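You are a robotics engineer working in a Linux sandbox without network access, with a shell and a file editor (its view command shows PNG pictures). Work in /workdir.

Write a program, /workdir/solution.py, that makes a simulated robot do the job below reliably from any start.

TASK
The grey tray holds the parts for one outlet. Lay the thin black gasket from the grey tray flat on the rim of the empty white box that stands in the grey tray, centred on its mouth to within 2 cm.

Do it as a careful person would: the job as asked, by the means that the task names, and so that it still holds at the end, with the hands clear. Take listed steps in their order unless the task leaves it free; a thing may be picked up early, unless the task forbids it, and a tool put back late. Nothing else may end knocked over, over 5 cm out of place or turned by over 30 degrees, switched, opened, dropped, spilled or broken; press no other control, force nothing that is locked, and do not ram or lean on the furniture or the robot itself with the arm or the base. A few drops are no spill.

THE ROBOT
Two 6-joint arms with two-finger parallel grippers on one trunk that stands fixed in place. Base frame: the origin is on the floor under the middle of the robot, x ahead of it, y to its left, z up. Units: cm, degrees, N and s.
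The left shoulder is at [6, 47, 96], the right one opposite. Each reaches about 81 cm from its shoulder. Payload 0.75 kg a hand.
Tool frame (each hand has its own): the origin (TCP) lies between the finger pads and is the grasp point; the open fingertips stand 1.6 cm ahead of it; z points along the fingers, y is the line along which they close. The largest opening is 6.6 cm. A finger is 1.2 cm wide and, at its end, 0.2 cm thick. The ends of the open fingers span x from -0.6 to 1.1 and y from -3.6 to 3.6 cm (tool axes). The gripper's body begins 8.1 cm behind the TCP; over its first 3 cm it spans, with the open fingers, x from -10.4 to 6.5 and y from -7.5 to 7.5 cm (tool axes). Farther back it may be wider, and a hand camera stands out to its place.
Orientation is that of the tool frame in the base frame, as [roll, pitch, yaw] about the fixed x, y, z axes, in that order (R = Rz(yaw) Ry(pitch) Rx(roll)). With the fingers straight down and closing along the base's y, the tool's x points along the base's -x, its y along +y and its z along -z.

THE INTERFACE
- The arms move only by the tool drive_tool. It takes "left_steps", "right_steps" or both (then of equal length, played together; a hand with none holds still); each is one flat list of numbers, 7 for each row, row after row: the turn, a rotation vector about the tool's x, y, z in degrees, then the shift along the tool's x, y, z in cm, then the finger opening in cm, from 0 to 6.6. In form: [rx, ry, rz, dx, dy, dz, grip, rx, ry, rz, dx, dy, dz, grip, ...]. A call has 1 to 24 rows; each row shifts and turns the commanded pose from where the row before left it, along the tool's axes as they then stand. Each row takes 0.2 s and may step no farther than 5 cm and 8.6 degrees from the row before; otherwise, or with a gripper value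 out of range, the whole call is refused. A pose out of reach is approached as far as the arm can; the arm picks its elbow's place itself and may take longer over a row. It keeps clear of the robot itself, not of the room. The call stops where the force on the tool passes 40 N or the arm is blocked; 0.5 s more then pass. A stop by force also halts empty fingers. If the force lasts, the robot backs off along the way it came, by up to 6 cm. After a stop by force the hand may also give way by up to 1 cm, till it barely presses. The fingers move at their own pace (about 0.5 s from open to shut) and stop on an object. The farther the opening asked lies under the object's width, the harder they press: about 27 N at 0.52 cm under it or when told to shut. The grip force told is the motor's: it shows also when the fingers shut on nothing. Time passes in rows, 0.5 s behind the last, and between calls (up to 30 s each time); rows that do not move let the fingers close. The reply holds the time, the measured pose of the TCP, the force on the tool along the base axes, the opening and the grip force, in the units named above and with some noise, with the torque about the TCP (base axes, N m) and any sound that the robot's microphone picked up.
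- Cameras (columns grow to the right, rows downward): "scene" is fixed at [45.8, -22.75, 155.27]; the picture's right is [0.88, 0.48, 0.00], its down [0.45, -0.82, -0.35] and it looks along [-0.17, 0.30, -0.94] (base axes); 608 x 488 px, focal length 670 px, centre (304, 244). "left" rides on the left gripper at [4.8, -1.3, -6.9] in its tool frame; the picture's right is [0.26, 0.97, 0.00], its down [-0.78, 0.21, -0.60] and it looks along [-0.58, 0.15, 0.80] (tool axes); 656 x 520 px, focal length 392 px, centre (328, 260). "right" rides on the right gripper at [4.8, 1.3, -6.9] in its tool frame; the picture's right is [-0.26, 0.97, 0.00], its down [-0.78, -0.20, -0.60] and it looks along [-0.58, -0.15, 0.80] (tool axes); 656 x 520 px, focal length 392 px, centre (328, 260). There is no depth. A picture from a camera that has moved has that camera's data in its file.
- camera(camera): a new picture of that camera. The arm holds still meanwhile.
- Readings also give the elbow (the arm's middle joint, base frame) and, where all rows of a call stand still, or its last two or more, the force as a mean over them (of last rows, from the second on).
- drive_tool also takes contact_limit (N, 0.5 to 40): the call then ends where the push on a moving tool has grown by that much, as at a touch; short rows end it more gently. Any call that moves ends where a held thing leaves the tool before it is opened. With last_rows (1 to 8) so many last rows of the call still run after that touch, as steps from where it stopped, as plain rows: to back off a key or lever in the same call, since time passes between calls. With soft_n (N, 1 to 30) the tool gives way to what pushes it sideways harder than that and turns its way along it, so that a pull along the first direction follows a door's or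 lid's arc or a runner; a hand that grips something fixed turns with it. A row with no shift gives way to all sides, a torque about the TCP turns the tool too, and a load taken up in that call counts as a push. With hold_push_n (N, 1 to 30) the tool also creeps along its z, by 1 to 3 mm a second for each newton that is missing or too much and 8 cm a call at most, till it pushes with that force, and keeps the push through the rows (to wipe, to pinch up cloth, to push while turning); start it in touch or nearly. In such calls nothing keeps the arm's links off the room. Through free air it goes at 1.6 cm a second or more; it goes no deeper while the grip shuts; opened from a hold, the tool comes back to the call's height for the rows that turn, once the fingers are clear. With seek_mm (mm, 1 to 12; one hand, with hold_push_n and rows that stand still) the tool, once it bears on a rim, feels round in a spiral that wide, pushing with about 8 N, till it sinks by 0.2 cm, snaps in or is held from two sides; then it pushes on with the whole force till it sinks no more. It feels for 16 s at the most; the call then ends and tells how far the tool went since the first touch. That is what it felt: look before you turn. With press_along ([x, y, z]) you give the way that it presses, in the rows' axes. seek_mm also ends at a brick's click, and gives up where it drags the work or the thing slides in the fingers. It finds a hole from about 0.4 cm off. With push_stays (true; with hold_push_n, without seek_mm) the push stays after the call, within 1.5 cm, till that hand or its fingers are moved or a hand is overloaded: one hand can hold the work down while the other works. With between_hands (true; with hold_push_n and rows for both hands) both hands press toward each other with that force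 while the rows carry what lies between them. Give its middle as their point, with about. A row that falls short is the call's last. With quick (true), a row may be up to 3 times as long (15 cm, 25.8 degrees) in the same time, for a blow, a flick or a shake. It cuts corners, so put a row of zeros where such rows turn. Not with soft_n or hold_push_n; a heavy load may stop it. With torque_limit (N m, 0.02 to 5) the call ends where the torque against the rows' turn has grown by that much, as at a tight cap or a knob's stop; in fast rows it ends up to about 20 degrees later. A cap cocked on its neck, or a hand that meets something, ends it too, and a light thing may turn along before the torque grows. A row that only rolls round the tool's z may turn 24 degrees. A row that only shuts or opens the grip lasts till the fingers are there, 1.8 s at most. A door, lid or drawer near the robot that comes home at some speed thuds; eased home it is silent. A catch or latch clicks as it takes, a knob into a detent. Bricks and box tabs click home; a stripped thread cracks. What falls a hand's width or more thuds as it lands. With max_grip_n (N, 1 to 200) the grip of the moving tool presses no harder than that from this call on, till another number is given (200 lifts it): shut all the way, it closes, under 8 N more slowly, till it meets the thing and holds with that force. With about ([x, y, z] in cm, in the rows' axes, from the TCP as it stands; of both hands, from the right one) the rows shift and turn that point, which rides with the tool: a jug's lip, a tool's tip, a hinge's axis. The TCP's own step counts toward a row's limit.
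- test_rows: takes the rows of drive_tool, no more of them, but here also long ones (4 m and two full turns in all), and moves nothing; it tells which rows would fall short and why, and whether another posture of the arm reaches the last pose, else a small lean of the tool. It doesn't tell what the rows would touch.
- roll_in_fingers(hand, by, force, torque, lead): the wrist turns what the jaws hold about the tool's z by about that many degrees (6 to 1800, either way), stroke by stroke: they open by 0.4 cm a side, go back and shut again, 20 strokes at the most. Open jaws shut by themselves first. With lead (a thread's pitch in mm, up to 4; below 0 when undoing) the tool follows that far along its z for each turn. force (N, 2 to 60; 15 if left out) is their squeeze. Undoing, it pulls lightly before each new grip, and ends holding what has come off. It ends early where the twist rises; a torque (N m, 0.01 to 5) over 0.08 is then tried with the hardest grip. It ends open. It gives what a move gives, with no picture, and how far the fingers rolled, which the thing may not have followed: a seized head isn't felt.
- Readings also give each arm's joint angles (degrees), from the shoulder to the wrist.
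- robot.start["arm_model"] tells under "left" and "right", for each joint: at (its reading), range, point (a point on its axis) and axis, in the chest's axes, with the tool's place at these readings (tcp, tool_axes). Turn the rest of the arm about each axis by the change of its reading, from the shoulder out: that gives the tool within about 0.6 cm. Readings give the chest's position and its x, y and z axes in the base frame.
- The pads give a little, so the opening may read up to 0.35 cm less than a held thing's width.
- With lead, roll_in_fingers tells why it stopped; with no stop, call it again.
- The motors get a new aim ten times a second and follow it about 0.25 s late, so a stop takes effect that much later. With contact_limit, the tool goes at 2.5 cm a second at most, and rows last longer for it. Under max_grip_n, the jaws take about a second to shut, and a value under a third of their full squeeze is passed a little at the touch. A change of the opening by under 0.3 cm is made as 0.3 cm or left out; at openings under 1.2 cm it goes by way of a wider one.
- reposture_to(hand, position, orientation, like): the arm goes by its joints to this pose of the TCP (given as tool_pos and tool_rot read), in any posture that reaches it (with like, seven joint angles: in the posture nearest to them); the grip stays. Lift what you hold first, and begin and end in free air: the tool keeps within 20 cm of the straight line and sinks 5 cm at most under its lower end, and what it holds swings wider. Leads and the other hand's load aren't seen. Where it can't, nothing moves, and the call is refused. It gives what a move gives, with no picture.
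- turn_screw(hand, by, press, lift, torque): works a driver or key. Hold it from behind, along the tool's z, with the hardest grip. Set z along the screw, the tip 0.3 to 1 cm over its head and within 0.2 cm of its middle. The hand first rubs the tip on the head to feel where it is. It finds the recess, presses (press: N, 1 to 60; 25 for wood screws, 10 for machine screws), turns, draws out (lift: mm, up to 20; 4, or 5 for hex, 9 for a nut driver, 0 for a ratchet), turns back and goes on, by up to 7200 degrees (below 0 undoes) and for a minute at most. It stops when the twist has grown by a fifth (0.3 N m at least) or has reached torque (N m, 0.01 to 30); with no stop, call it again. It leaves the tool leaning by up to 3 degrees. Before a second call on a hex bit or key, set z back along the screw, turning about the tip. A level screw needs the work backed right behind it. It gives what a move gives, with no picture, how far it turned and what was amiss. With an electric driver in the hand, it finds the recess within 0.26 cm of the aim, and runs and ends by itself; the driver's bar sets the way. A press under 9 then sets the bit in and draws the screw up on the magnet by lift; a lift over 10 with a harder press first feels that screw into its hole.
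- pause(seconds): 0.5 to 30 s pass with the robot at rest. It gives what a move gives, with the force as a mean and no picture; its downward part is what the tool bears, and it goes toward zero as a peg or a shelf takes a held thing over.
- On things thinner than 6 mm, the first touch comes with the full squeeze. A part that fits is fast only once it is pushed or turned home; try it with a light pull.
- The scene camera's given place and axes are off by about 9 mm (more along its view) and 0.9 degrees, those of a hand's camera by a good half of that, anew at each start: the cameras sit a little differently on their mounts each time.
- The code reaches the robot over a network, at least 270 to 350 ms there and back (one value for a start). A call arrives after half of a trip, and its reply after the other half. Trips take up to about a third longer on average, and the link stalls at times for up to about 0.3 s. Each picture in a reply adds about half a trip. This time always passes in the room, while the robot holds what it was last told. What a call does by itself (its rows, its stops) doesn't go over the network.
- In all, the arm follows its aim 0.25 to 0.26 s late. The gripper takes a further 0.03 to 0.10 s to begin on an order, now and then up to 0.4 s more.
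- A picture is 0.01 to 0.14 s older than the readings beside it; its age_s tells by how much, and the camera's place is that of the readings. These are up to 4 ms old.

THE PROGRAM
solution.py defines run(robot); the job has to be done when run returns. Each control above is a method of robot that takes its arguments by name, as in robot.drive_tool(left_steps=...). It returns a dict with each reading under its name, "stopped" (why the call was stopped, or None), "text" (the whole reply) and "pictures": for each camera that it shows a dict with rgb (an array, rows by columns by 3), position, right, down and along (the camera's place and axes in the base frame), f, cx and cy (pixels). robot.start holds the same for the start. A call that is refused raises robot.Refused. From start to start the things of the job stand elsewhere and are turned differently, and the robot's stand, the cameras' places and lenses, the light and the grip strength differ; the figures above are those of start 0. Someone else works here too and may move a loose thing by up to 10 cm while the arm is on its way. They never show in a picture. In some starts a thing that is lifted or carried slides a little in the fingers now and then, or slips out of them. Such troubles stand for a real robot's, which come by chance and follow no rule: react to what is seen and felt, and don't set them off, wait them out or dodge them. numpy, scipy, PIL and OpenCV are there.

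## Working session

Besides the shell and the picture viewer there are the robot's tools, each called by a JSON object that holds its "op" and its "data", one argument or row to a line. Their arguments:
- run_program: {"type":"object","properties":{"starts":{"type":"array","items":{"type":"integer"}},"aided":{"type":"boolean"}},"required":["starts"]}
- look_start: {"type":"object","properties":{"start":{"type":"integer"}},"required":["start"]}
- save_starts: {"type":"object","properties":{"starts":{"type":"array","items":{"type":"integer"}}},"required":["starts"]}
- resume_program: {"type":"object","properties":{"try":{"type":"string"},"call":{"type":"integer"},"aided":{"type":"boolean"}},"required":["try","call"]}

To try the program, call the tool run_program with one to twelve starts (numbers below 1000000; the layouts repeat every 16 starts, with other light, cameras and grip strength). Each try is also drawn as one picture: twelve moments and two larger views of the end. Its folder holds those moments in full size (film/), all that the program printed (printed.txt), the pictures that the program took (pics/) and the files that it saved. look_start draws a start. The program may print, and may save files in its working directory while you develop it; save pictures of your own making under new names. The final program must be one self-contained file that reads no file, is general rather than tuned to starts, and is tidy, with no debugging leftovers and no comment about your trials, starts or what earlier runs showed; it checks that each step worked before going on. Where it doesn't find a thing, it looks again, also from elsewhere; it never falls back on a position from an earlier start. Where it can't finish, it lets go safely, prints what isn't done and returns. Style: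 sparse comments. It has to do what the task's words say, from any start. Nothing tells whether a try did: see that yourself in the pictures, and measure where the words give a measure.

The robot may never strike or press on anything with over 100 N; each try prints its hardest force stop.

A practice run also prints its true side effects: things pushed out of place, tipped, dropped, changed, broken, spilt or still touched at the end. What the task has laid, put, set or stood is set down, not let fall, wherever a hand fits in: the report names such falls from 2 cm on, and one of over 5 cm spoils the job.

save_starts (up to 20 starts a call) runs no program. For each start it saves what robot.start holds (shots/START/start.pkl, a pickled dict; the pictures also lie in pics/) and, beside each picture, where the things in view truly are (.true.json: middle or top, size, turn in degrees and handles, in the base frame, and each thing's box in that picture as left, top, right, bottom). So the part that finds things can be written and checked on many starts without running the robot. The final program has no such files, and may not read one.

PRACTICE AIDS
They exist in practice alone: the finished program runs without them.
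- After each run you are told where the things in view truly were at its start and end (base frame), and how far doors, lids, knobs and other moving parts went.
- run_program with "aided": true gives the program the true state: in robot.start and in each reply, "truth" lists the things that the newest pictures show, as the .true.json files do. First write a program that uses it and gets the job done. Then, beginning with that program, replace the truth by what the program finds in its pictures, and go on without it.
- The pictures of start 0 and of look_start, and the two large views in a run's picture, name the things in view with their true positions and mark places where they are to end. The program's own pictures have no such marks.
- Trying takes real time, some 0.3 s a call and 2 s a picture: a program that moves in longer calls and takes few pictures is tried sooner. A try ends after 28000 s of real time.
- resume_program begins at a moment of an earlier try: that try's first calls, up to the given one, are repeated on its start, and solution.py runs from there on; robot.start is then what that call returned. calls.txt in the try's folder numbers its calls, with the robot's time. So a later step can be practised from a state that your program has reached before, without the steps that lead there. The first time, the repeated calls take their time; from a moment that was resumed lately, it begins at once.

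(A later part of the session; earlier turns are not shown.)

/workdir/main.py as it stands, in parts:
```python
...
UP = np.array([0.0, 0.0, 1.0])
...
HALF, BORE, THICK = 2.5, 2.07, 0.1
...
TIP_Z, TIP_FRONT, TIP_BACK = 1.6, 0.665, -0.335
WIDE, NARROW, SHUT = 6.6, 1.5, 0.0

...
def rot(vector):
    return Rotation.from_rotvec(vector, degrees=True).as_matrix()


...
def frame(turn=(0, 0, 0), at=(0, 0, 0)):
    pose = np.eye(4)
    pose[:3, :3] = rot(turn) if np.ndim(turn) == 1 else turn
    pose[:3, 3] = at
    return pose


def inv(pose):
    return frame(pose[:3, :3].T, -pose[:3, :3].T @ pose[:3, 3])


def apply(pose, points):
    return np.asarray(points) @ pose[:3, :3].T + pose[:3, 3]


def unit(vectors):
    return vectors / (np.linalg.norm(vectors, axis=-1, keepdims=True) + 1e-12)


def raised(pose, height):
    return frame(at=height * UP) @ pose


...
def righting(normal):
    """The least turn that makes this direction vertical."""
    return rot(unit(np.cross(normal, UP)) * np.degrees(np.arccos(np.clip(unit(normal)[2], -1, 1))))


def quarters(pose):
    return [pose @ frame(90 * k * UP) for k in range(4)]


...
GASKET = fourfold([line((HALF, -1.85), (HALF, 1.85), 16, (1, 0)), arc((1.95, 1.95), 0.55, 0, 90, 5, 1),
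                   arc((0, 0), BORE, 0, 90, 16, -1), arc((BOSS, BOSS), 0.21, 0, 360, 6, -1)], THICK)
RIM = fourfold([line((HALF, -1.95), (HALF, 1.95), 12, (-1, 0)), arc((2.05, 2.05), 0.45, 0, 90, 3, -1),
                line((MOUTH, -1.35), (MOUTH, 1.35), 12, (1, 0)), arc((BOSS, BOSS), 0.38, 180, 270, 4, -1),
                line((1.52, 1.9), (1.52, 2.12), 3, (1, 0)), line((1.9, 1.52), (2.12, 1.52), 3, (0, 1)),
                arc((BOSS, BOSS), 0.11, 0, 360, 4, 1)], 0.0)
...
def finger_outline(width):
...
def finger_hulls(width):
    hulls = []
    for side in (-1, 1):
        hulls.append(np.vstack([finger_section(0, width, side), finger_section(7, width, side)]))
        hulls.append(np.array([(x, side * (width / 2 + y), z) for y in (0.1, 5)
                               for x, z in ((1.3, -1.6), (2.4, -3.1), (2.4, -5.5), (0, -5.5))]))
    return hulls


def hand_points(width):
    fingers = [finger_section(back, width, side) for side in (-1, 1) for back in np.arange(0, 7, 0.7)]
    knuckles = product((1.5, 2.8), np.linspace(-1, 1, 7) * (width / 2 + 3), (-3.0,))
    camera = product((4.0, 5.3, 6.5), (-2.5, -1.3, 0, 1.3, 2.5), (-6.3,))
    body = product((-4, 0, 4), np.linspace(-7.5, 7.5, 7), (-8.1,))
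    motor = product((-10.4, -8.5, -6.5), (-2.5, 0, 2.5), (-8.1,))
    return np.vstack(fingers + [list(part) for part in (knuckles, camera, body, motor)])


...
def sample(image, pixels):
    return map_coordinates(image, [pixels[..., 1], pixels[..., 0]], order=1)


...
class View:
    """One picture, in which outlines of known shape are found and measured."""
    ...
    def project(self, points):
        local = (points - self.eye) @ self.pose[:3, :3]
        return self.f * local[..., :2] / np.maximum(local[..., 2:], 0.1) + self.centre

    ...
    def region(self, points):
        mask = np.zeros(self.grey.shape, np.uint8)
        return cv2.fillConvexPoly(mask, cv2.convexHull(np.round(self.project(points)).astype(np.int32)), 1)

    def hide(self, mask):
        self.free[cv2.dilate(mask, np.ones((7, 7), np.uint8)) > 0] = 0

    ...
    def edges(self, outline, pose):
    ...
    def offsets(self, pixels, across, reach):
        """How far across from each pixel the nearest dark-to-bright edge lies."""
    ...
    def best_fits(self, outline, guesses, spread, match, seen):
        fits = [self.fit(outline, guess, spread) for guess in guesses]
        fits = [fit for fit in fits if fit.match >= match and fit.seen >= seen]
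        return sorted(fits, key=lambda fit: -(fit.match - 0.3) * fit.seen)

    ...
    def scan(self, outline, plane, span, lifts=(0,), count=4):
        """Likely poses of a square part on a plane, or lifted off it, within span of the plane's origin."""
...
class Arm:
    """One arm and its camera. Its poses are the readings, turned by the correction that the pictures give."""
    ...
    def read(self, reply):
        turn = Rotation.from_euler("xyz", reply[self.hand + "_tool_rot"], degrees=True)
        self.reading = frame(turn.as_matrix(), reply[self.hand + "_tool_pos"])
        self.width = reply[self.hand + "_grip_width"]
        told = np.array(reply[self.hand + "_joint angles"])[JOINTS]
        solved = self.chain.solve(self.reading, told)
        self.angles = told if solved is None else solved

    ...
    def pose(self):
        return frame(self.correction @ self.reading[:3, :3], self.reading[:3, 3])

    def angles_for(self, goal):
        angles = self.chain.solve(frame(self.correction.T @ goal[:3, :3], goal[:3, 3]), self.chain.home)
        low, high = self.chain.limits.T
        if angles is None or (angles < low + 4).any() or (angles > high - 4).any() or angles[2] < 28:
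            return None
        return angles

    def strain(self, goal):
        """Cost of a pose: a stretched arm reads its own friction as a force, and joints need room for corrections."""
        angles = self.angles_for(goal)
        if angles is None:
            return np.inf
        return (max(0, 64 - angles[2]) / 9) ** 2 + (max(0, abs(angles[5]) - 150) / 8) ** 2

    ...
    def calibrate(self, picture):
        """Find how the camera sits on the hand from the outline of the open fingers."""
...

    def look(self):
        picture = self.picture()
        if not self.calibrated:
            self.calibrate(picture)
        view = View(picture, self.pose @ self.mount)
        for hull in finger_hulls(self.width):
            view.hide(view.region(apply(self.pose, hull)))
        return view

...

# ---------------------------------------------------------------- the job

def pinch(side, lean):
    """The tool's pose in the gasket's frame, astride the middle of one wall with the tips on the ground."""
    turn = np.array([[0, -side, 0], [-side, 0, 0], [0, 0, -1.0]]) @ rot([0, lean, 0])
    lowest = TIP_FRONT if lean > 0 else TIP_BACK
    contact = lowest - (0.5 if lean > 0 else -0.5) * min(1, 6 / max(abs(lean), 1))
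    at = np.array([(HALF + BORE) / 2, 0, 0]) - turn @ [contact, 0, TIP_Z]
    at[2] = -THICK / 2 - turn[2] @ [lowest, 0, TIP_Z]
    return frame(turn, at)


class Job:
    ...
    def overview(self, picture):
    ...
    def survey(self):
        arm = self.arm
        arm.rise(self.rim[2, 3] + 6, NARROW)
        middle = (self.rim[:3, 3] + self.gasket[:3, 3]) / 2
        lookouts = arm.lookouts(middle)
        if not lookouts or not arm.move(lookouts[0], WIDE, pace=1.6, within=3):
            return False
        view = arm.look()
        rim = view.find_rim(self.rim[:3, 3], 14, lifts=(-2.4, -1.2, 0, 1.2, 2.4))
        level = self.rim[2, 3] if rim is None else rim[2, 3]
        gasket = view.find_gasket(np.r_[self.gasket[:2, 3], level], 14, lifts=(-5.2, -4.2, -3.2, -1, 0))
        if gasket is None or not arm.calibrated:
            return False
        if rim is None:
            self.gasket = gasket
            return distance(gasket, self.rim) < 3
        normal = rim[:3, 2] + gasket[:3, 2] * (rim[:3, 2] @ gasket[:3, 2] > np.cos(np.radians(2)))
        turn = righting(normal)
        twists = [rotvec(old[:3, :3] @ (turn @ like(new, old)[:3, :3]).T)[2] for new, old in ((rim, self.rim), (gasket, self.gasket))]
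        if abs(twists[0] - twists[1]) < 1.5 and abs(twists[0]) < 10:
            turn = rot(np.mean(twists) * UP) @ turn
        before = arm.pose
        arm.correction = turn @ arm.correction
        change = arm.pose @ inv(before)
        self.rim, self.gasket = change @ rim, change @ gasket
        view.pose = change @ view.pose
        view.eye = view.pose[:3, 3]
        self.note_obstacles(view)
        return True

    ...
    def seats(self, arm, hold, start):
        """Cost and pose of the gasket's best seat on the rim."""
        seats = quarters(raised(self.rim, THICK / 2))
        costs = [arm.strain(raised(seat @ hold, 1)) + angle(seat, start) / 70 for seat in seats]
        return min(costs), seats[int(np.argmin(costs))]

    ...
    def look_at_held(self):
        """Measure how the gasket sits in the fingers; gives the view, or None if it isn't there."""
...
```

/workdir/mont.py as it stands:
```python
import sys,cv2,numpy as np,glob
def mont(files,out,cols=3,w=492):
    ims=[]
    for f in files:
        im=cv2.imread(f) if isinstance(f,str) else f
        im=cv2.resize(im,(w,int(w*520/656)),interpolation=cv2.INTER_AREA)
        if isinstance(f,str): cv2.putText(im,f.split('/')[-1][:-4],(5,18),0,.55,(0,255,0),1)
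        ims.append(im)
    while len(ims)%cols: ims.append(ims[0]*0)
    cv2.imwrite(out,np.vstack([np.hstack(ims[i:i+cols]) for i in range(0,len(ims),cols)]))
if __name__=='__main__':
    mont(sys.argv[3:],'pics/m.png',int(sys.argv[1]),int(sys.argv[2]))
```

{"op": "run_program", "data": {
  "starts": [1,3],
  "aided": true
}}

```text
start 1: the program ran to its end; ended at 14 s after 3 calls; force stops 0; side effects: none; picture: runs/004_start1/film.png
truly, at the start (base frame, cm): gasket middle [42.7, -10.6, 78.4], turned -96.0 degrees; socket box rim top [41.5, -3.0, 82.5], turned -159.0 degrees; cable gland middle [35.1, -2.8, 79.2], turned 125.0 degrees; socket box middle [41.5, -3.0, 80.4], turned -159.0 degrees; socket lid middle [42.4, -17.8, 81.8], turned to -0.0 degrees (shut 0.0, open 115.0); lidded socket middle [42.6, -17.8, 80.1], turned -90.0 degrees; screw middle [35.5, -9.3, 78.5], turned 158.0 degrees; screw middle [36.5, -11.6, 78.5], turned -2.0 degrees; screw middle [34.5, -10.5, 78.5], turned -87.0 degrees; grey parts tray middle [39.0, -10.6, 78.7], turned -90.0 degrees; cross-head screwdriver middle [57.0, 13.4, 79.2], turned -96.0 degrees; gasket carton front flap middle [67.8, 7.3, 85.8], turned to 8.0 degrees (shut -90.0, open 8.0); socket lid middle [60.1, 26.2, 80.5], turned to -0.0 degrees (shut 0.0, open 115.0); socket with one screw standing middle [60.0, 29.5, 80.5], turned -100.0 degrees; gland carton front flap middle [68.2, 22.6, 85.7], turned to 11.0 degrees (shut -90.0, open 11.0); gasket carton right flap middle [71.5, 0.1, 85.5], turned to 0.0 degrees (shut -90.0, open 0.0)
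truly, at the end (base frame, cm): gasket middle [42.7, -10.6, 78.4], turned -96.0 degrees; socket box rim top [41.5, -3.0, 82.5], turned -159.0 degrees; socket lid middle [42.4, -17.8, 81.8], turned to -0.0 degrees (shut 0.0, open 115.0); socket box middle [41.5, -3.0, 80.4], turned -159.0 degrees; lidded socket middle [42.6, -17.8, 80.1], turned -90.0 degrees; grey parts tray middle [39.0, -10.6, 78.7], turned -90.0 degrees; screw middle [36.5, -11.6, 78.5], turned -2.0 degrees; screw middle [35.5, -9.3, 78.5], turned 158.0 degrees; screw middle [34.5, -10.5, 78.5], turned -87.0 degrees; cable gland middle [35.1, -2.8, 79.2], turned 125.0 degrees; screw middle [34.3, -14.9, 78.5], turned 88.0 degrees; cross-head screwdriver middle [57.0, 13.4, 79.2], turned -96.0 degrees; socket with one screw standing middle [60.0, 29.5, 80.5], turned -100.0 degrees; socket lid middle [60.1, 26.2, 80.5], turned to -0.0 degrees (shut 0.0, open 115.0); gasket carton front flap middle [67.8, 7.3, 85.8], turned to 8.0 degrees (shut -90.0, open 8.0); screw carton front flap middle [68.5, 40.3, 85.8], turned to 5.0 degrees (shut -90.0, open 5.0)
truly, parts that move: socket lid turns from 0 (shut) to 115 (open) degrees: -0 at the start, -0 to -0 on the way, -0 at the end; gasket carton front flap turns from -90 (shut) to 8 (open) degrees: 8 at the start, 8 to 8 on the way, 8 at the end; socket lid turns from 0 (shut) to 115 (open) degrees: -0 at the start, -0 to -0 on the way, -0 at the end; gland carton front flap turns from -90 (shut) to 11 (open) degrees: 11 at the start, 11 to 11 on the way, 11 at the end; gasket carton right flap turns from -90 (shut) to 0 (open) degrees: 0 at the start, 0 to 0 on the way, 0 at the end; screw carton front flap turns from -90 (shut) to 5 (open) degrees: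 5 at the start, 5 to 5 on the way, 5 at the end; screw carton right flap turns from -90 (shut) to 13 (open) degrees: 13 at the start, 13 to 13 on the way, 13 at the end; gland carton left flap turns from -90 (shut) to 0 (open) degrees: -1 at the start, -1 to -1 on the way, -1 at the end
Not done: the gasket isn't on the box, as lost.

start 3: the program ran to its end; ended at 63 s after 25 calls; force stops 0; side effects: none; picture: runs/004_start3/film.png
truly, at the start (base frame, cm): gasket middle [47.7, -5.6, 78.4], turned -96.0 degrees; socket box rim top [46.0, 0.7, 82.5], turned -102.0 degrees; cable gland middle [40.1, 2.2, 79.2], turned 125.0 degrees; socket box middle [46.0, 0.7, 80.4], turned -102.0 degrees; screw middle [39.3, -9.9, 78.5], turned 88.0 degrees; socket lid middle [47.4, -12.8, 81.8], turned to -0.0 degrees (shut 0.0, open 115.0); screw middle [39.5, -5.5, 78.5], turned -87.0 degrees; screw middle [40.5, -4.3, 78.5], turned 158.0 degrees; lidded socket middle [47.6, -12.8, 80.1], turned -90.0 degrees; screw middle [41.5, -6.6, 78.5], turned -2.0 degrees; grey parts tray middle [44.0, -5.6, 78.7], turned -90.0 degrees; cross-head screwdriver middle [62.0, 18.4, 79.2], turned -96.0 degrees; screw middle [63.1, 32.1, 82.4], turned 91.0 degrees; socket lid middle [65.1, 31.2, 80.5], turned to -0.0 degrees (shut 0.0, open 115.0); gasket middle [65.0, 32.4, 80.5], turned -99.0 degrees; lidded socket middle [64.9, 32.9, 80.5], turned -105.0 degrees
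truly, at the end (base frame, cm): gasket middle [46.0, 0.8, 82.6], turned -102.0 degrees; socket box rim top [46.0, 0.7, 82.5], turned -102.0 degrees; socket box middle [46.0, 0.7, 80.4], turned -102.0 degrees; socket lid middle [47.4, -12.8, 81.8], turned to -0.0 degrees (shut 0.0, open 115.0); screw middle [40.5, -4.3, 78.5], turned 164.0 degrees; screw middle [41.5, -6.5, 78.5], turned -28.0 degrees; grey parts tray middle [43.9, -5.6, 78.7], turned -90.0 degrees; cable gland middle [40.1, 2.2, 79.2], turned 125.0 degrees; screw middle [39.5, -5.5, 78.5], turned -91.0 degrees; lidded socket middle [47.6, -12.8, 80.1], turned -90.0 degrees; screw middle [39.2, -9.9, 78.5], turned 90.0 degrees; cross-head screwdriver middle [62.0, 18.4, 79.2], turned -96.0 degrees; screw middle [63.1, 32.1, 82.4], turned 91.0 degrees; socket with one screw standing middle [65.0, 34.5, 80.5], turned -100.0 degrees; lidded socket middle [64.9, 32.9, 80.5], turned -105.0 degrees; gasket middle [65.0, 32.4, 80.5], turned -99.0 degrees
truly, parts that move: socket lid turns from 0 (shut) to 115 (open) degrees: -0 at the start, -0 to -0 on the way, -0 at the end; socket lid turns from 0 (shut) to 115 (open) degrees: -0 at the start, -0 to -0 on the way, -0 at the end; socket lid turns from 0 (shut) to 115 (open) degrees: -0 at the start, -0 to -0 on the way, -0 at the end; gasket carton front flap turns from -90 (shut) to 8 (open) degrees: 8 at the start, 8 to 8 on the way, 8 at the end; gasket carton right flap turns from -90 (shut) to 0 (open) degrees: 0 at the start, 0 to 0 on the way, 0 at the end
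The gasket lies on the rim of the box.
```

```bash
cd /workdir; cat runs/004_start1/trace.txt | tail -6| cut -c1-200; echo; cut -c1-190 runs/004_start3/trace.txt | sed 's/ ([0-9.]*s)//; s/  */ /g'; python3 mont.py 3 450 runs/004_start1/ov003.jpg $(ls runs/004_start3/ov*.jpg | tail -n +2)
```

```text
#2 swing (0.0s) r t13.3 q[38 28 73 22 71 92] dq[-0.08  0.44  0.22  0.28 -0.42 -0.12] dp[ 0.05  0.04 -0.47] F11 w6.6
  truth [('gasket', [42.7, -10.6, 78.4], -96.0, 0), ('socket box rim', [41.5, -3.0, 82.5], -159.0, None)]
#3 best_fits (0.0s) other [ 5.35  1.31 -6.87]y-0.1t0.8 m0.98 s1.00
#3 best_fits (0.0s) RIM 
#3 best_fits (0.0s) GASKET [43.06 -9.33 78.72]y82.0t2.9 m1.00 s1.00
#3 survey (1.9s) -> False rim [41.24 -3.82 82.27]y21.2t0.0 gasket [43.06 -9.33 78.72]y82.0t2.9 corr [0. 0. 0.] band [0.15 1.16 0.62 0.18 0.41 0.26]

#0 best_fits RIM [46.56 0.02 83.41]y79.1t0.4 m0.98 s1.00
#0 best_fits GASKET [48.29 -6.31 78.93]y84.7t0.3 m1.00 s1.00
#0 overview -> True rim [46.56 0.02 83.41]y79.1t0.0 gasket [48.33 -6.27 79.21]y84.7t0.0
#0 plan right cost 5.6 lean 18 toolx [0.09 0.95 0.31] at [-2.36 -0.75 1.27]
#1 swing l t6.8 q[15 5 86 0 90 15] dq[-0.28 -0.21 0.55 0.41 0.01 -0.21] dp[-0.21 0.1 -0.15] F4 w6.59
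#3 swing r t14.9 q[ 42 35 58 13 68 129] dq[ 0.13 -0.14 0.1 -0.34 -0.22 0.23] dp[0. 0.03 0.08] F2 w6.59
 truth [('gasket', [47.7, -5.6, 78.4], -96.0, 0), ('socket box rim', [46.0, 0.7, 82.5], -102.0, None)]
#4 best_fits other [ 4.7 1.38 -7.32]y-0.1t0.8 m0.98 s1.00
#4 best_fits RIM [46.1 0.87 82.7 ]y80.3t1.7 m0.99 s1.00
#4 best_fits GASKET [48.12 -5.29 78.44]y85.9t1.8 m1.00 s1.00
#4 survey -> True rim [45.86 0.65 82.62]y79.1t0.3 gasket [47.64 -5.63 78.42]y84.7t0.3 corr [-0.99 1.43 -1.21] band [0.14 1.13 0.58 0.19 0.45 0.24]
#4 seated -> False rim [45.86 0.65 82.62]y79.1t0.3 gasket [47.64 -5.63 78.42]y84.7t0.3 corr [-0.99 1.43 -1.21] band [0.14 1.13 0.58 0.19 0.45 0.24]
#4 plan right cost 2.6 lean 12 toolx [0.09 0.97 0.21] at [-2.34 -0.53 1.38]
#5 swing r t20.7 q[ 43 42 67 9 61 133] dq[ 0.05 -0.01 0.51 -0.18 0.19 -0.14] dp[-0.24 -0.22 -0.29] F15 w1.54
 truth [('gasket', [47.7, -5.6, 78.4], -96.0, 0), ('socket box rim', [46.0, 0.7, 82.5], -102.0, None)]
#6 best_fits GASKET [47.53 -5.52 78.38]y85.0t0.4 m0.97 s0.91
#7 swing r t24.5 q[ 43 45 67 10 57 132] dq[ 0.12 0.19 -0.6 -0.15 0.31 0.06] dp[0.06 0.18 0.11] F8 w1.54
 truth [('gasket', [47.7, -5.6, 78.4], -96.0, 0), ('socket box rim', [46.0, 0.7, 82.5], -102.0, None)]
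#8 best_fits GASKET [47.56 -5.51 78.4 ]y85.0t0.3 m0.95 s0.70
#9 swing r t28.5 q[ 43 46 68 10 55 132] dq[ 0.01 0. 0.08 -0.11 -0.13 0.18] dp[ 0.01 -0.02 -0.04] F7 w1.54
 truth [('gasket', [47.7, -5.6, 78.4], -96.0, 0), ('socket box rim', [46.0, 0.7, 82.5], -102.0, None)]
#10 best_fits GASKET [47.57 -5.49 78.39]y85.0t0.3 m0.96 s0.67
#11 swing r t32.5 q[ 43 47 69 11 54 131] dq[-0.13 -0.49 -0. 0.43 0.11 -0.57] dp[0.09 0.08 0.5 ] F6 w1.54
#13 swing r t36.9 q[ 43 46 68 10 56 132] dq[ 0.02 0.12 -0.16 0.06 0.24 -0.02] dp[-0.05 0.01 -0.05] F6 w0.3
 truth [('gasket', [47.7, -6.0, 79.4], -95.0, 1), ('socket box rim', [46.0, 0.7, 82.5], -102.0, None)]
#14 best_fits GASKET [47.57 -5.91 79.38]y85.9t1.3 m0.65 s0.48
#14 look_at_held True held [-0.17 2.29 1.59] n [ 0.24 0.01 -0.97]
#14 pick -> True rim [45.86 0.65 82.62]y79.1t0.3 gasket [47.57 -5.49 78.39]y85.0t0.3 corr [-0.99 1.43 -1.21] band [0.13 1.19 0.43 0.19 0.35 0.28]
#15 swing r t41.1 q[ 44 42 67 10 59 133] dq[ 0.12 -0.25 0.03 -0.09 -0.09 0.06] dp[-0.03 0.11 0.24] F7 w0.3
#16 swing r t44.5 q[ 50 46 60 6 61 148] dq[-0.04 0.06 0.2 -0.1 -0.09 -0.08] dp[ 0.01 -0.11 -0.17] F4 w0.3
 truth [('gasket', [44.9, -0.8, 83.5], -102.0, 1), ('socket box rim', [46.0, 0.7, 82.5], -102.0, None)]
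#17 best_fits GASKET [44.72 -0.64 83.45]y78.9t0.5 m0.82 s0.48
#17 look_at_held True held [-0.19 2.29 1.64] n [ 0.22 0.01 -0.97]
#17 best_fits RIM [45.73 0.89 82.56]y79.2t0.3 m0.84 s0.70
#18 swing r t48.3 q[ 50 52 50 6 66 149] dq[-0.01 0.19 -0.44 -0.12 0.26 0.15] dp[0.08 0.03 0.03] F4 w0.29
 truth [('gasket', [46.0, 0.8, 83.1], -102.0, 1), ('socket box rim', [46.0, 0.7, 82.5], -102.0, None)]
#19 best_fits GASKET [45.8 0.9 83.16]y78.9t1.0 m0.70 s0.48
#19 look_at_held True held [-0.2 2.29 1.63] n [ 0.23 0. -0.97]
#20 swing r t51.8 q[ 50 51 51 7 64 148] dq[ 0.05 -0.13 0.17 0.01 -0.41 -0.18] dp[0.02 0.1 0.07] F2 w0.29
#20 place -> True rim [45.73 0.89 82.56]y79.2t0.3 gasket [45.73 0.89 82.61]y79.2t0.3 corr [-0.99 1.43 -1.21] band [0.12 1.17 0.44 0.18 0.36 0.28]
#22 swing r t56.3 q[ 50 51 50 6 66 148] dq[-0.02 0.23 -0.12 -0.12 0.17 -0.18] dp[ 0.01 -0.07 -0.19] F18 w1.49
#23 swing r t58.8 q[ 50 48 49 6 70 148] dq[-0.01 0.08 -0.27 0.19 0.18 -0.25] dp[-0.02 0.06 0.07] F4 w1.49
#24 swing r t62.5 q[ 45 24 79 18 46 124] dq[ 0.06 -0.68 0.76 0.12 -0.83 -0.08] dp[-0.08 -0.04 0.3 ] F3 w6.56
 truth [('gasket', [46.0, 0.8, 82.6], -102.0, 0), ('socket box rim', [46.0, 0.7, 82.5], -102.0, None)]
#25 best_fits RIM 
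#25 best_fits GASKET [45.92 0.79 82.61]y78.6t1.0 m0.86 s1.00
#25 survey -> True rim [45.73 0.89 82.56]y79.2t0.3 gasket [45.92 0.79 82.61]y78.6t1.0 corr [-0.99 1.43 -1.21] band [0.13 1.21 0.39 0.16 0.29 0.28]
#25 seated -> True rim [45.73 0.89 82.56]y79.2t0.3 gasket [45.92 0.79 82.61]y78.6t1.0 corr [-0.99 1.43 -1.21] band [0.13 1.21 0.39 0.16 0.29 0.28]
```

View /workdir/pics/m.png

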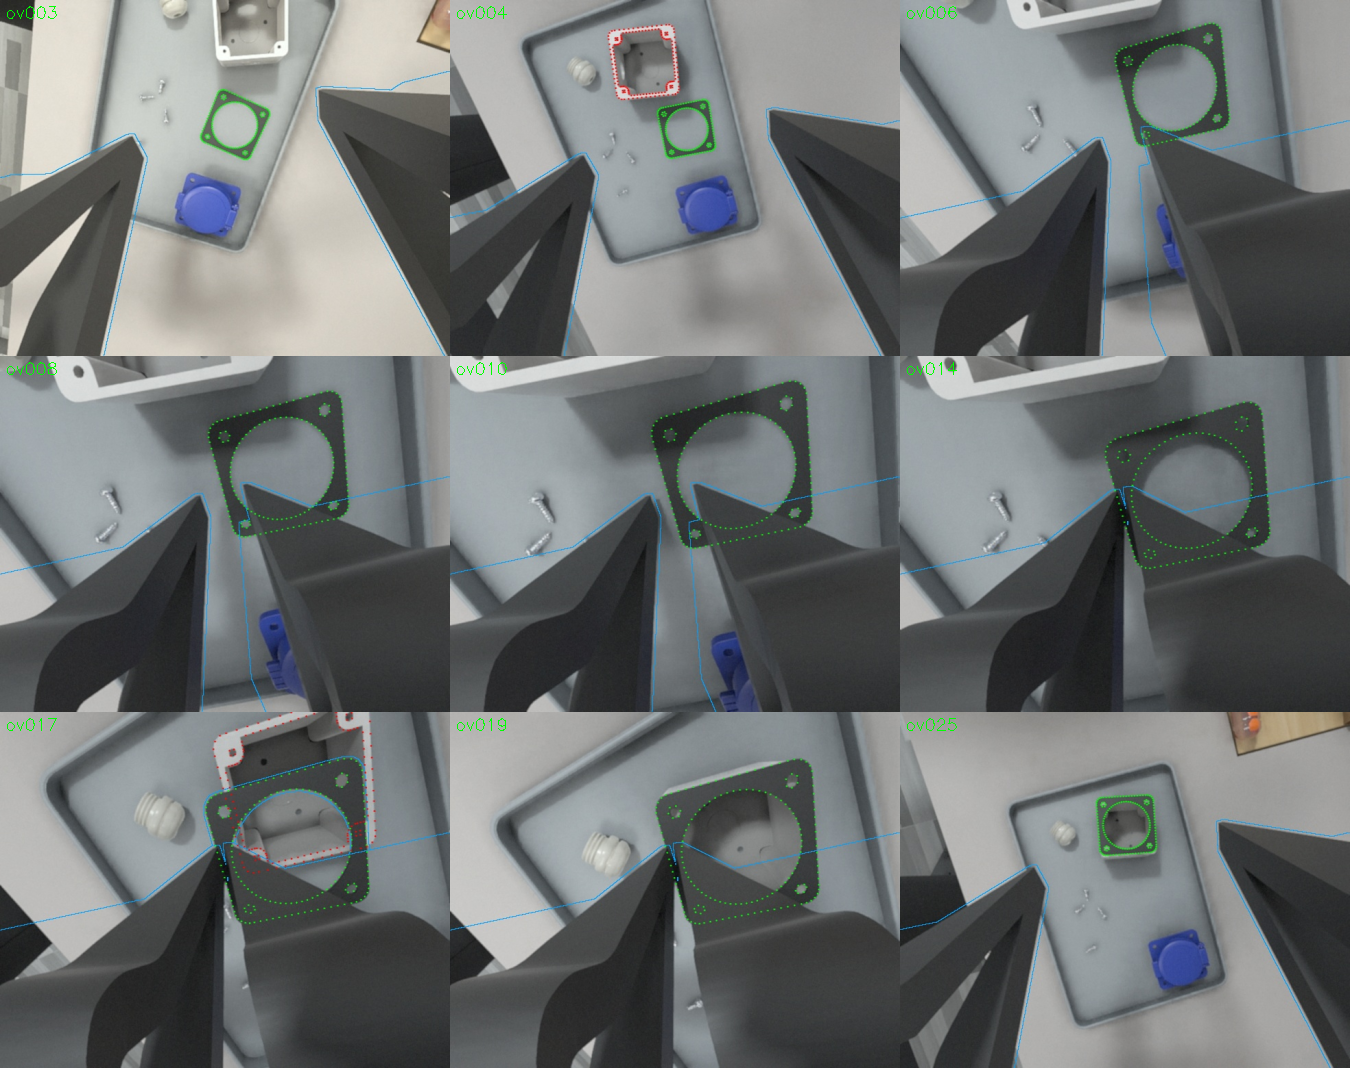

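```bash
cd /workdir; cat > an5.py <<'EOF'
import pickle
from main import *
np.set_printoptions(precision=2,suppress=True,linewidth=200)
class R: pass
r=R(); r.start=pickle.load(open('shots/8/start.pkl','rb'))
a=Arm(r,'right'); a.calibrate(r.start['pictures']['right']); v=View(r.start['pictures']['right'],a.mount)
def hit(px,y):
    d=v.pose[:3,:3]@np.r_[(np.array(px)-v.centre)/v.f,1]; return v.eye+d*(y-v.eye[1])/d[1]
print(v.eye)
for px in [(175,385),(150,393),(100,408),(65,425),(48,460),(50,519)]: print(hit(px,-1.2))
for px in [(400,330),(560,300),(620,295)]: print(px,hit(px,4))
log=pickle.load(open('runs/002_start1/log.pkl','rb'))
r.start=pickle.load(open('shots/1/start.pkl','rb'))
a=Arm(r,'right'); a.calibrate(r.start['pictures']['right']); a.width=.42
for i in (7,8,9):
    a.picture=lambda: log[i]['pictures']['right']
    j=Job(r); j.arm=a; j.held=frame([180,0,0],[0,-2.29,1.6]); print(j.look_at_held() is not None, j.held[:3,3],j.held[:3,2])
EOF
python3 an5.py; python3 -c "
import cv2,numpy as np,glob
f=sorted(glob.glob('runs/004_start3/pics/*right.png')); print(f)
ims=[(255*(cv2.imread(x)[130:330,230:430]/255.)**.5).astype('u1') for x in (f[4],f[5],f[6])]
cv2.imwrite('pics/z.png',cv2.resize(np.hstack(ims),None,fx=2.5,fy=2.5,interpolation=cv2.INTER_CUBIC))"
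```

```text
[ 5.06  1.5  -6.96]
[ 1.79 -1.2  -4.23]
[ 2.12 -1.2  -4.55]
[ 2.61 -1.2  -5.03]
[ 2.84 -1.2  -5.32]
[ 2.81 -1.2  -5.57]
[ 2.54 -1.2  -5.86]
(400, 330) [ 123.13    4.   -114.84]
(560, 300) [-0.07  4.   -2.22]
(620, 295) [ 1.21  4.   -3.49]
True [ 0.12 -2.28  1.33] [ 0.04  0.06 -1.  ]
True [ 0.13 -2.27  1.29] [ 0.04  0.05 -1.  ]
True [ 0.13 -2.27  1.3 ] [ 0.04  0.05 -1.  ]
['runs/004_start3/pics/000_right.png', 'runs/004_start3/pics/006_right.png', 'runs/004_start3/pics/009_right.png', 'runs/004_start3/pics/011_right.png', 'runs/004_start3/pics/014_right.png', 'runs/004_start3/pics/019_right.png', 'runs/004_start3/pics/023_right.png', 'runs/004_start3/pics/026_right.png', 'runs/004_start3/pics/034_right.png']
```

View /workdir/pics/z.png

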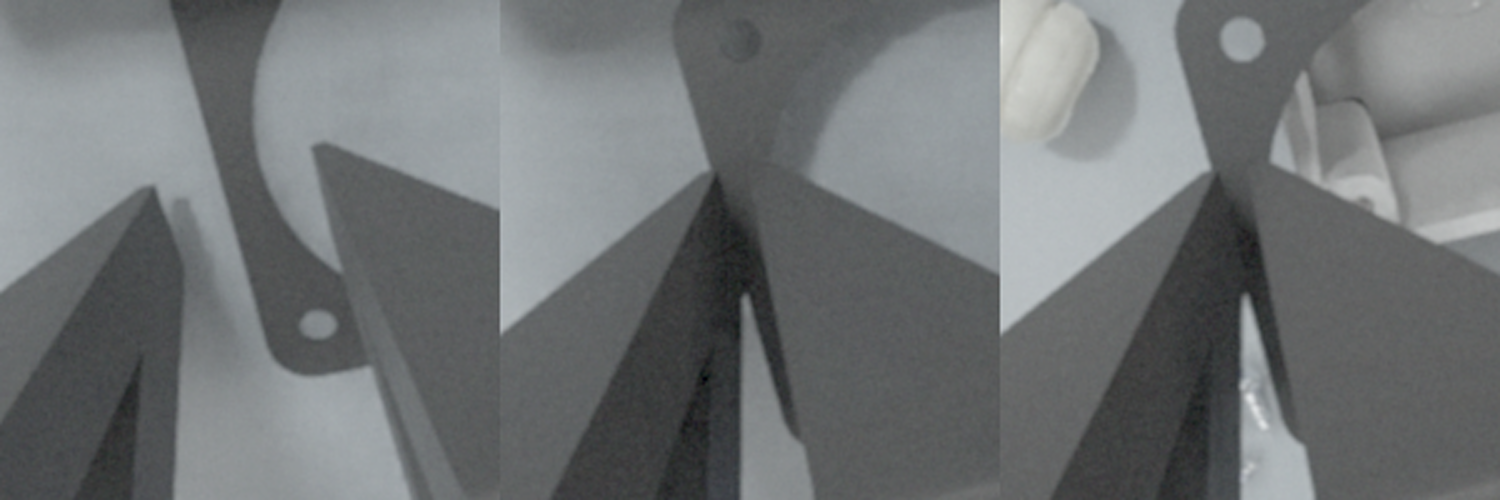

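```bash
cd /workdir; cat > an6.py <<'EOF'
import pickle
from main import *
np.set_printoptions(precision=2,suppress=True,linewidth=200)
class R: pass
r=R()
def chk(a,pic,w,G):
    v=View(pic,a.mount); o=finger_outline(w); _,px,ac=v.edges(o,np.eye(4)); off,f,_=v.offsets(px,ac,6)
    off[~f]=np.nan
    for h in finger_hulls(w)[::2]: v.hide(v.region(h))
    fits=v.best_fits(GASKET,v.scan(GASKET,G,7,lifts=np.arange(-3,1,.4)),(1,1,1,10,10,10),.5,.2)
    p=fits[0].pose
    print(w,np.array([np.nanmedian(off[s]) for s in(slice(0,10),slice(10,30),slice(30,50),slice(50,60),slice(80,100))]),'tips in gasket frame z',apply(inv(p),[[TIP_FRONT,0,1.6],[TIP_BACK,0,1.6]])[:,2],p[:3,3],p[:3,2],round(fits[0].match,2))
log=pickle.load(open('runs/002_start1/log.pkl','rb'))
r.start=pickle.load(open('shots/1/start.pkl','rb'))
a=Arm(r,'right'); a.calibrate(r.start['pictures']['right']); print(a.mount[:3,3])
for i,w in ((4,2.4),(5,2.4),(6,2.4),(7,.42),(9,.42)): chk(a,log[i]['pictures']['right'],w,frame([180,0,0],[0,-2.3,1.6]))
log=pickle.load(open('runs/004_start3/log.pkl','rb')); r.start=log[0][2]
a=Arm(r,'right'); a.calibrate(r.start['pictures']['right']); print(a.mount[:3,3])
for i,w in ((8,1.54),(10,1.54),(14,.3),(17,.3)): chk(a,log[i][2]['pictures']['right'],w,frame([0,-12,0])@frame([180,0,0],[0,2.3,1.6]))
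EOF
python3 an6.py 2>/dev/null
```

```text
[ 4.29  1.25 -7.09]
2.4 [ 0.3  -0.01 -0.25 -0.05  0.01] tips in gasket frame z [3.53 3.47] [-0.88 -1.54  5.04] [ 0.06  0.   -1.  ] 0.99
2.4 [ 0.26 -0.04 -0.22 -0.08  0.02] tips in gasket frame z [2.03 1.96] [-0.77 -1.55  3.54] [ 0.06  0.   -1.  ] 0.98
2.4 [ 0.28 -0.07 -0.24  0.12  0.15] tips in gasket frame z [-0.01 -0.07] [-0.62 -1.57  1.51] [ 0.06  0.   -1.  ] 0.94
0.42 [  nan  0.01 -0.43   nan  0.08] tips in gasket frame z [-0.2  -0.25] [ 0.13 -2.26  1.26] [ 0.06  0.05 -1.  ] 0.86
0.42 [  nan  0.04 -0.42  4.97 -0.03] tips in gasket frame z [-0.25 -0.31] [ 0.14 -2.25  1.23] [ 0.06  0.04 -1.  ] 0.88
[ 4.9   1.28 -6.67]
1.54 [ 0.46  0.11 -0.78 -0.02 -0.12] tips in gasket frame z [2.06 1.85] [-0.17  2.29  3.52] [ 0.21 -0.   -0.98] 0.95
1.54 [ 0.61  0.19 -0.72  0.03 -0.1 ] tips in gasket frame z [0.61 0.41] [0.34 2.28 2.15] [ 0.2  -0.   -0.98] 0.96
0.3 [ 0.96 -0.22 -0.73   nan  0.19] tips in gasket frame z [ 0.17 -0.07] [-0.17  2.3   1.59] [ 0.24  0.01 -0.97] 0.75
0.3 [ 2.14 -0.23 -0.86   nan  0.02] tips in gasket frame z [ 0.11 -0.14] [-0.17  2.3   1.57] [ 0.25  0.03 -0.97] 0.83
```

```bash
cd /workdir; python3 - <<'EOF'
s=open('main.py').read()
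s=s.replace("""    lowest = TIP_FRONT if lean > 0 else TIP_BACK
    contact = lowest - (0.5 if lean > 0 else -0.5) * min(1, 6 / max(abs(lean), 1))
""","""    lowest = TIP_BACK if lean > 0 else TIP_FRONT
    contact = lowest + (0.5 if lean > 0 else -0.5) * min(1, 4 / max(abs(lean), 1))
""")
s=s.replace("for y in (0.1, 5)","for y in (0.3, 5)").replace("((1.3, -1.6), (2.4, -3.1), (2.4, -5.5), (0, -5.5))","((1.9, -4.0), (2.9, -5.1), (2.9, -5.6), (0, -5.6))")
s=s.replace("product((1.5, 2.8), np.linspace(-1, 1, 7) * (width / 2 + 3), (-3.0,))","product((1.5, 2.8), np.linspace(-1, 1, 7) * (width / 2 + 3.5), (-4.0,))")
a=s.index("    def look(self):"); b=s.index("# ---------------------------------------------------------------- the job")
s=s[:a]+'''    def view(self, picture, pose, width):
        view = View(picture, pose @ self.mount)
        for hull in finger_hulls(width):
            view.hide(view.region(apply(pose, hull)))
        return view

    def look(self):
        picture = self.picture()
        if not self.calibrated:
            self.calibrate(picture)
        return self.view(picture, self.pose, self.width)

    def lookouts(self, points):
        """Poses that show these points from above between the open fingers, the best first."""
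        view = self.view(self.robot.start["pictures"][self.hand], np.eye(4), WIDE)
        clear = cv2.erode(view.free, np.ones((61, 61), np.uint8), borderType=cv2.BORDER_CONSTANT, borderValue=0)
        target, ray = points.mean(axis=0), self.mount[:3, :3] @ unit(np.array([0, -0.15, 1]))
        inward = unit((self.chain.shoulder - target) * [1, 1, 0])
        options = []
        for yaw, slant in product(range(0, 360, 30), (0, 10, 20, 30, 40)):
            turn = rot(slant * np.cross(UP, inward)) @ rot(yaw * UP) @ rot([180, 0, 0]) @ righting(ray)
            pose = frame(turn, target - turn @ (self.mount[:3, 3] + 24 * ray))
            angles = self.angles_for(pose)
            if angles is not None:
                hidden = 1 - sample(clear, view.project(apply(inv(pose), points))).mean()
                options.append((self.strain(pose) + 20 * hidden + slant / 8 + abs(angles[5] - self.angles[5]) / 90, pose))
        return [pose for _, pose in sorted(options, key=lambda option: option[0])]


'''+s[b:]
s=s.replace("""        middle = (self.rim[:3, 3] + self.gasket[:3, 3]) / 2
        lookouts = arm.lookouts(middle)
""","""        lookouts = arm.lookouts(np.vstack([apply(self.rim, RIM.points), apply(self.gasket, GASKET.points)]))
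""")
open('main.py','w').write(s)
EOF
cat > t_plan.py <<'EOF'
import pickle,json,sys
from main import *
np.set_printoptions(precision=2,suppress=True,linewidth=200)
class R: pass
for i in sys.argv[1:]:
    r=R(); r.start=pickle.load(open(f'shots/{i}/start.pkl','rb'))
    T=json.load(open(f'shots/{i}/pics/000_scene.true.json'))['things']; b=[x for x in T if x['name']=='socket box rim'][0]
    j=Job(r); j.overview(r.start['pictures']['scene']); d=b['top']-j.rim[:3,3]; j.rim[:3,3]+=d; j.gasket[:3,3]+=d; j.socket+=d
    ticks = np.linspace(-HALF, HALF, 21); box = apply(j.rim, list(product(ticks, ticks, [0]))); H=hand_points(NARROW); O=[]
    for wall, side, lean in product(quarters(np.eye(4)), (-1, 1), range(-30, 31, 6)):
        hold=wall@pinch(side,lean); G=j.gasket@hold; P=apply(G,H)
        gaps=[np.hypot(cKDTree(s[:,:2]).query(P[:,:2])[0],np.maximum(P[:,2]-j.floor-h,0)) for s,h in((box,4.2),(j.socket,3.7),(j.clutter,.8))]
        for a in j.arms:
            c=a.strain(raised(G,4)); c2,S=j.seats(a,hold,j.gasket)
            if c+c2<12 and min(g.min() for g in gaps[:2])>=0: O.append((c+c2+(lean/15)**2,a.hand,lean,(G[:2,3]-j.gasket[:2,3]),G[:2,0],a.angles_for(raised(G,4))[[2,5]].round(),a.angles_for(S@hold)[[2,5]].round(),np.array([g.min() for g in gaps]),H[gaps[0].argmin()]))
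    print(i)
    for o in sorted(O,key=lambda o:o[0])[:9]: print('  ',round(o[0],1),*o[1:])
EOF
python3 t_plan.py 10 15; cat main.py devtail.py > solution.py
```

```text
10
   3.3 left 24 [-0.17  2.32] [ 0.91 -0.1 ] [  57. -125.] [  75. -134.] [0.04 3.75 0.03] [ 1.37 -2.47 -1.9 ]
   3.6 left -24 [0.13 2.28] [-0.91  0.1 ] [55. 55.] [74. 45.] [0.03 3.64 0.03] [-1.56  2.47 -1.9 ]
   3.8 left 24 [-2.23  0.66] [-0.1  -0.91] [ 54. 119.] [ 66. 105.] [0.04 4.17 0.95] [-2.05 -1.22 -3.3 ]
   4.0 left -24 [-2.26  0.36] [0.1  0.91] [ 53. -60.] [ 66. -75.] [0.03 4.17 1.23] [ 2.8   4.25 -4.  ]
   4.1 left 30 [-0.32  2.33] [ 0.86 -0.09] [  63. -117.] [  81. -125.] [0.08 3.66 0.01] [ 0.81 -1.23  0.9 ]
   4.1 left -30 [-0.04  2.3 ] [-0.86  0.09] [62. 62.] [80. 54.] [0.06 3.8  0.01] [-0.58  1.23  0.9 ]
   4.2 left 30 [-2.21  0.81] [-0.09 -0.86] [ 61. 112.] [70. 98.] [0.08 4.2  0.73] [-2.29 -1.29 -4.  ]
   4.3 left -30 [-2.24  0.53] [0.09 0.86] [ 60. -67.] [ 70. -82.] [0.04 4.2  1.02] [ 2.8   2.83 -4.  ]
   4.6 left 18 [-0.03  2.3 ] [ 0.95 -0.1 ] [  48. -130.] [  68. -140.] [0.04 3.64 0.02] [ 1.23 -2.16 -1.2 ]
15
   4.0 right -24 [-2.28  0.13] [-0.1  -0.91] [ 75. -55.] [ 55. -23.] [4.52 0.69 1.25] [-0.82 -1.54  0.2 ]
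   4.2 right -30 [-2.3  -0.04] [-0.09 -0.86] [ 80. -64.] [ 64. -28.] [4.58 0.13 1.12] [-0.34 -0.92  1.6 ]
   4.3 right 30 [-2.33 -0.32] [0.09 0.86] [ 81. 115.] [ 65. 151.] [4.58 0.33 1.01] [0.67 0.92 1.6 ]
   4.3 right 24 [-2.32 -0.17] [0.1  0.91] [ 76. 124.] [ 56. 156.] [4.55 0.9  1.11] [0.67 0.92 1.6 ]
   4.8 right 30 [ 2.21 -0.81] [0.09 0.86] [ 69. 115.] [ 58. 147.] [4.57 0.31 0.92] [ 0.67 -0.92  1.6 ]
   5.0 right -30 [ 2.24 -0.53] [-0.09 -0.86] [ 68. -64.] [ 56. -32.] [4.57 0.1  1.  ] [-0.34  0.92  1.6 ]
   5.3 right 30 [-0.32  2.33] [ 0.86 -0.09] [  61. -105.] [ 65. 151.] [0.4  3.64 1.56] [ 1.51 -2.78 -2.6 ]
   5.3 right -30 [-0.04  2.3 ] [-0.86  0.09] [60. 74.] [ 64. -28.] [0.13 3.7  1.59] [ 2.8   4.25 -4.  ]
   5.6 right 30 [-0.81 -2.21] [ 0.86 -0.09] [  76. -103.] [ 58. 147.] [3.75 0.33 1.38] [ 1.5  -4.25 -4.  ]
```

```bash
cd /workdir; python3 - <<'EOF'
s=open('main.py').read()
s=s.replace("product((1.5, 2.8), np.linspace(-1, 1, 7) * (width / 2 + 3.5), (-4.0,))","[(x, y, z) for x, z in KNUCKLE for y in np.linspace(-1, 1, 7) * (width / 2 + 3.5)]")
s=s.replace("""for y in (0.3, 5)
                               for x, z in ((1.9, -4.0), (2.9, -5.1), (2.9, -5.6), (0, -5.6))]))""","for y in (0.3, 5) for x, z in KNUCKLE]))")
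s=s.replace("WIDE, NARROW, SHUT","KNUCKLE = ((1.9, -4.0), (2.9, -5.1), (2.9, -5.6), (0, -5.6))\nWIDE, NARROW, SHUT",1)
s=s.replace("range(-30, 31, 6)","range(-30, 31, 3)")
open('main.py','w').write(s)
EOF
cat > sm.py <<'EOF'
import sys,re,glob
pat=sys.argv[1]; rx=sys.argv[2] if len(sys.argv)>2 else r'STOP|REACH| plan |-> False|held\) False|held False'
for d in sorted(glob.glob('runs/'+pat)):
    L=[re.sub(r' +',' ',re.sub(r' \([0-9.]*s\)','',l.rstrip())) for l in open(d+'/trace.txt')]
    F=[int(m.group(1)) for l in L for m in [re.search(r' F(\d+) ',l)] if m]
    print('==',d,'Fmax',max(F,default=0))
    for l in L:
        if re.search(rx,l) and not(len(sys.argv)==2 and (l.startswith('#0 plan') or ' seated ' in l)): print(re.sub(r' corr .*','',l)[:170])
EOF
cat main.py devtail.py > solution.py
```

```text
(no output)
```

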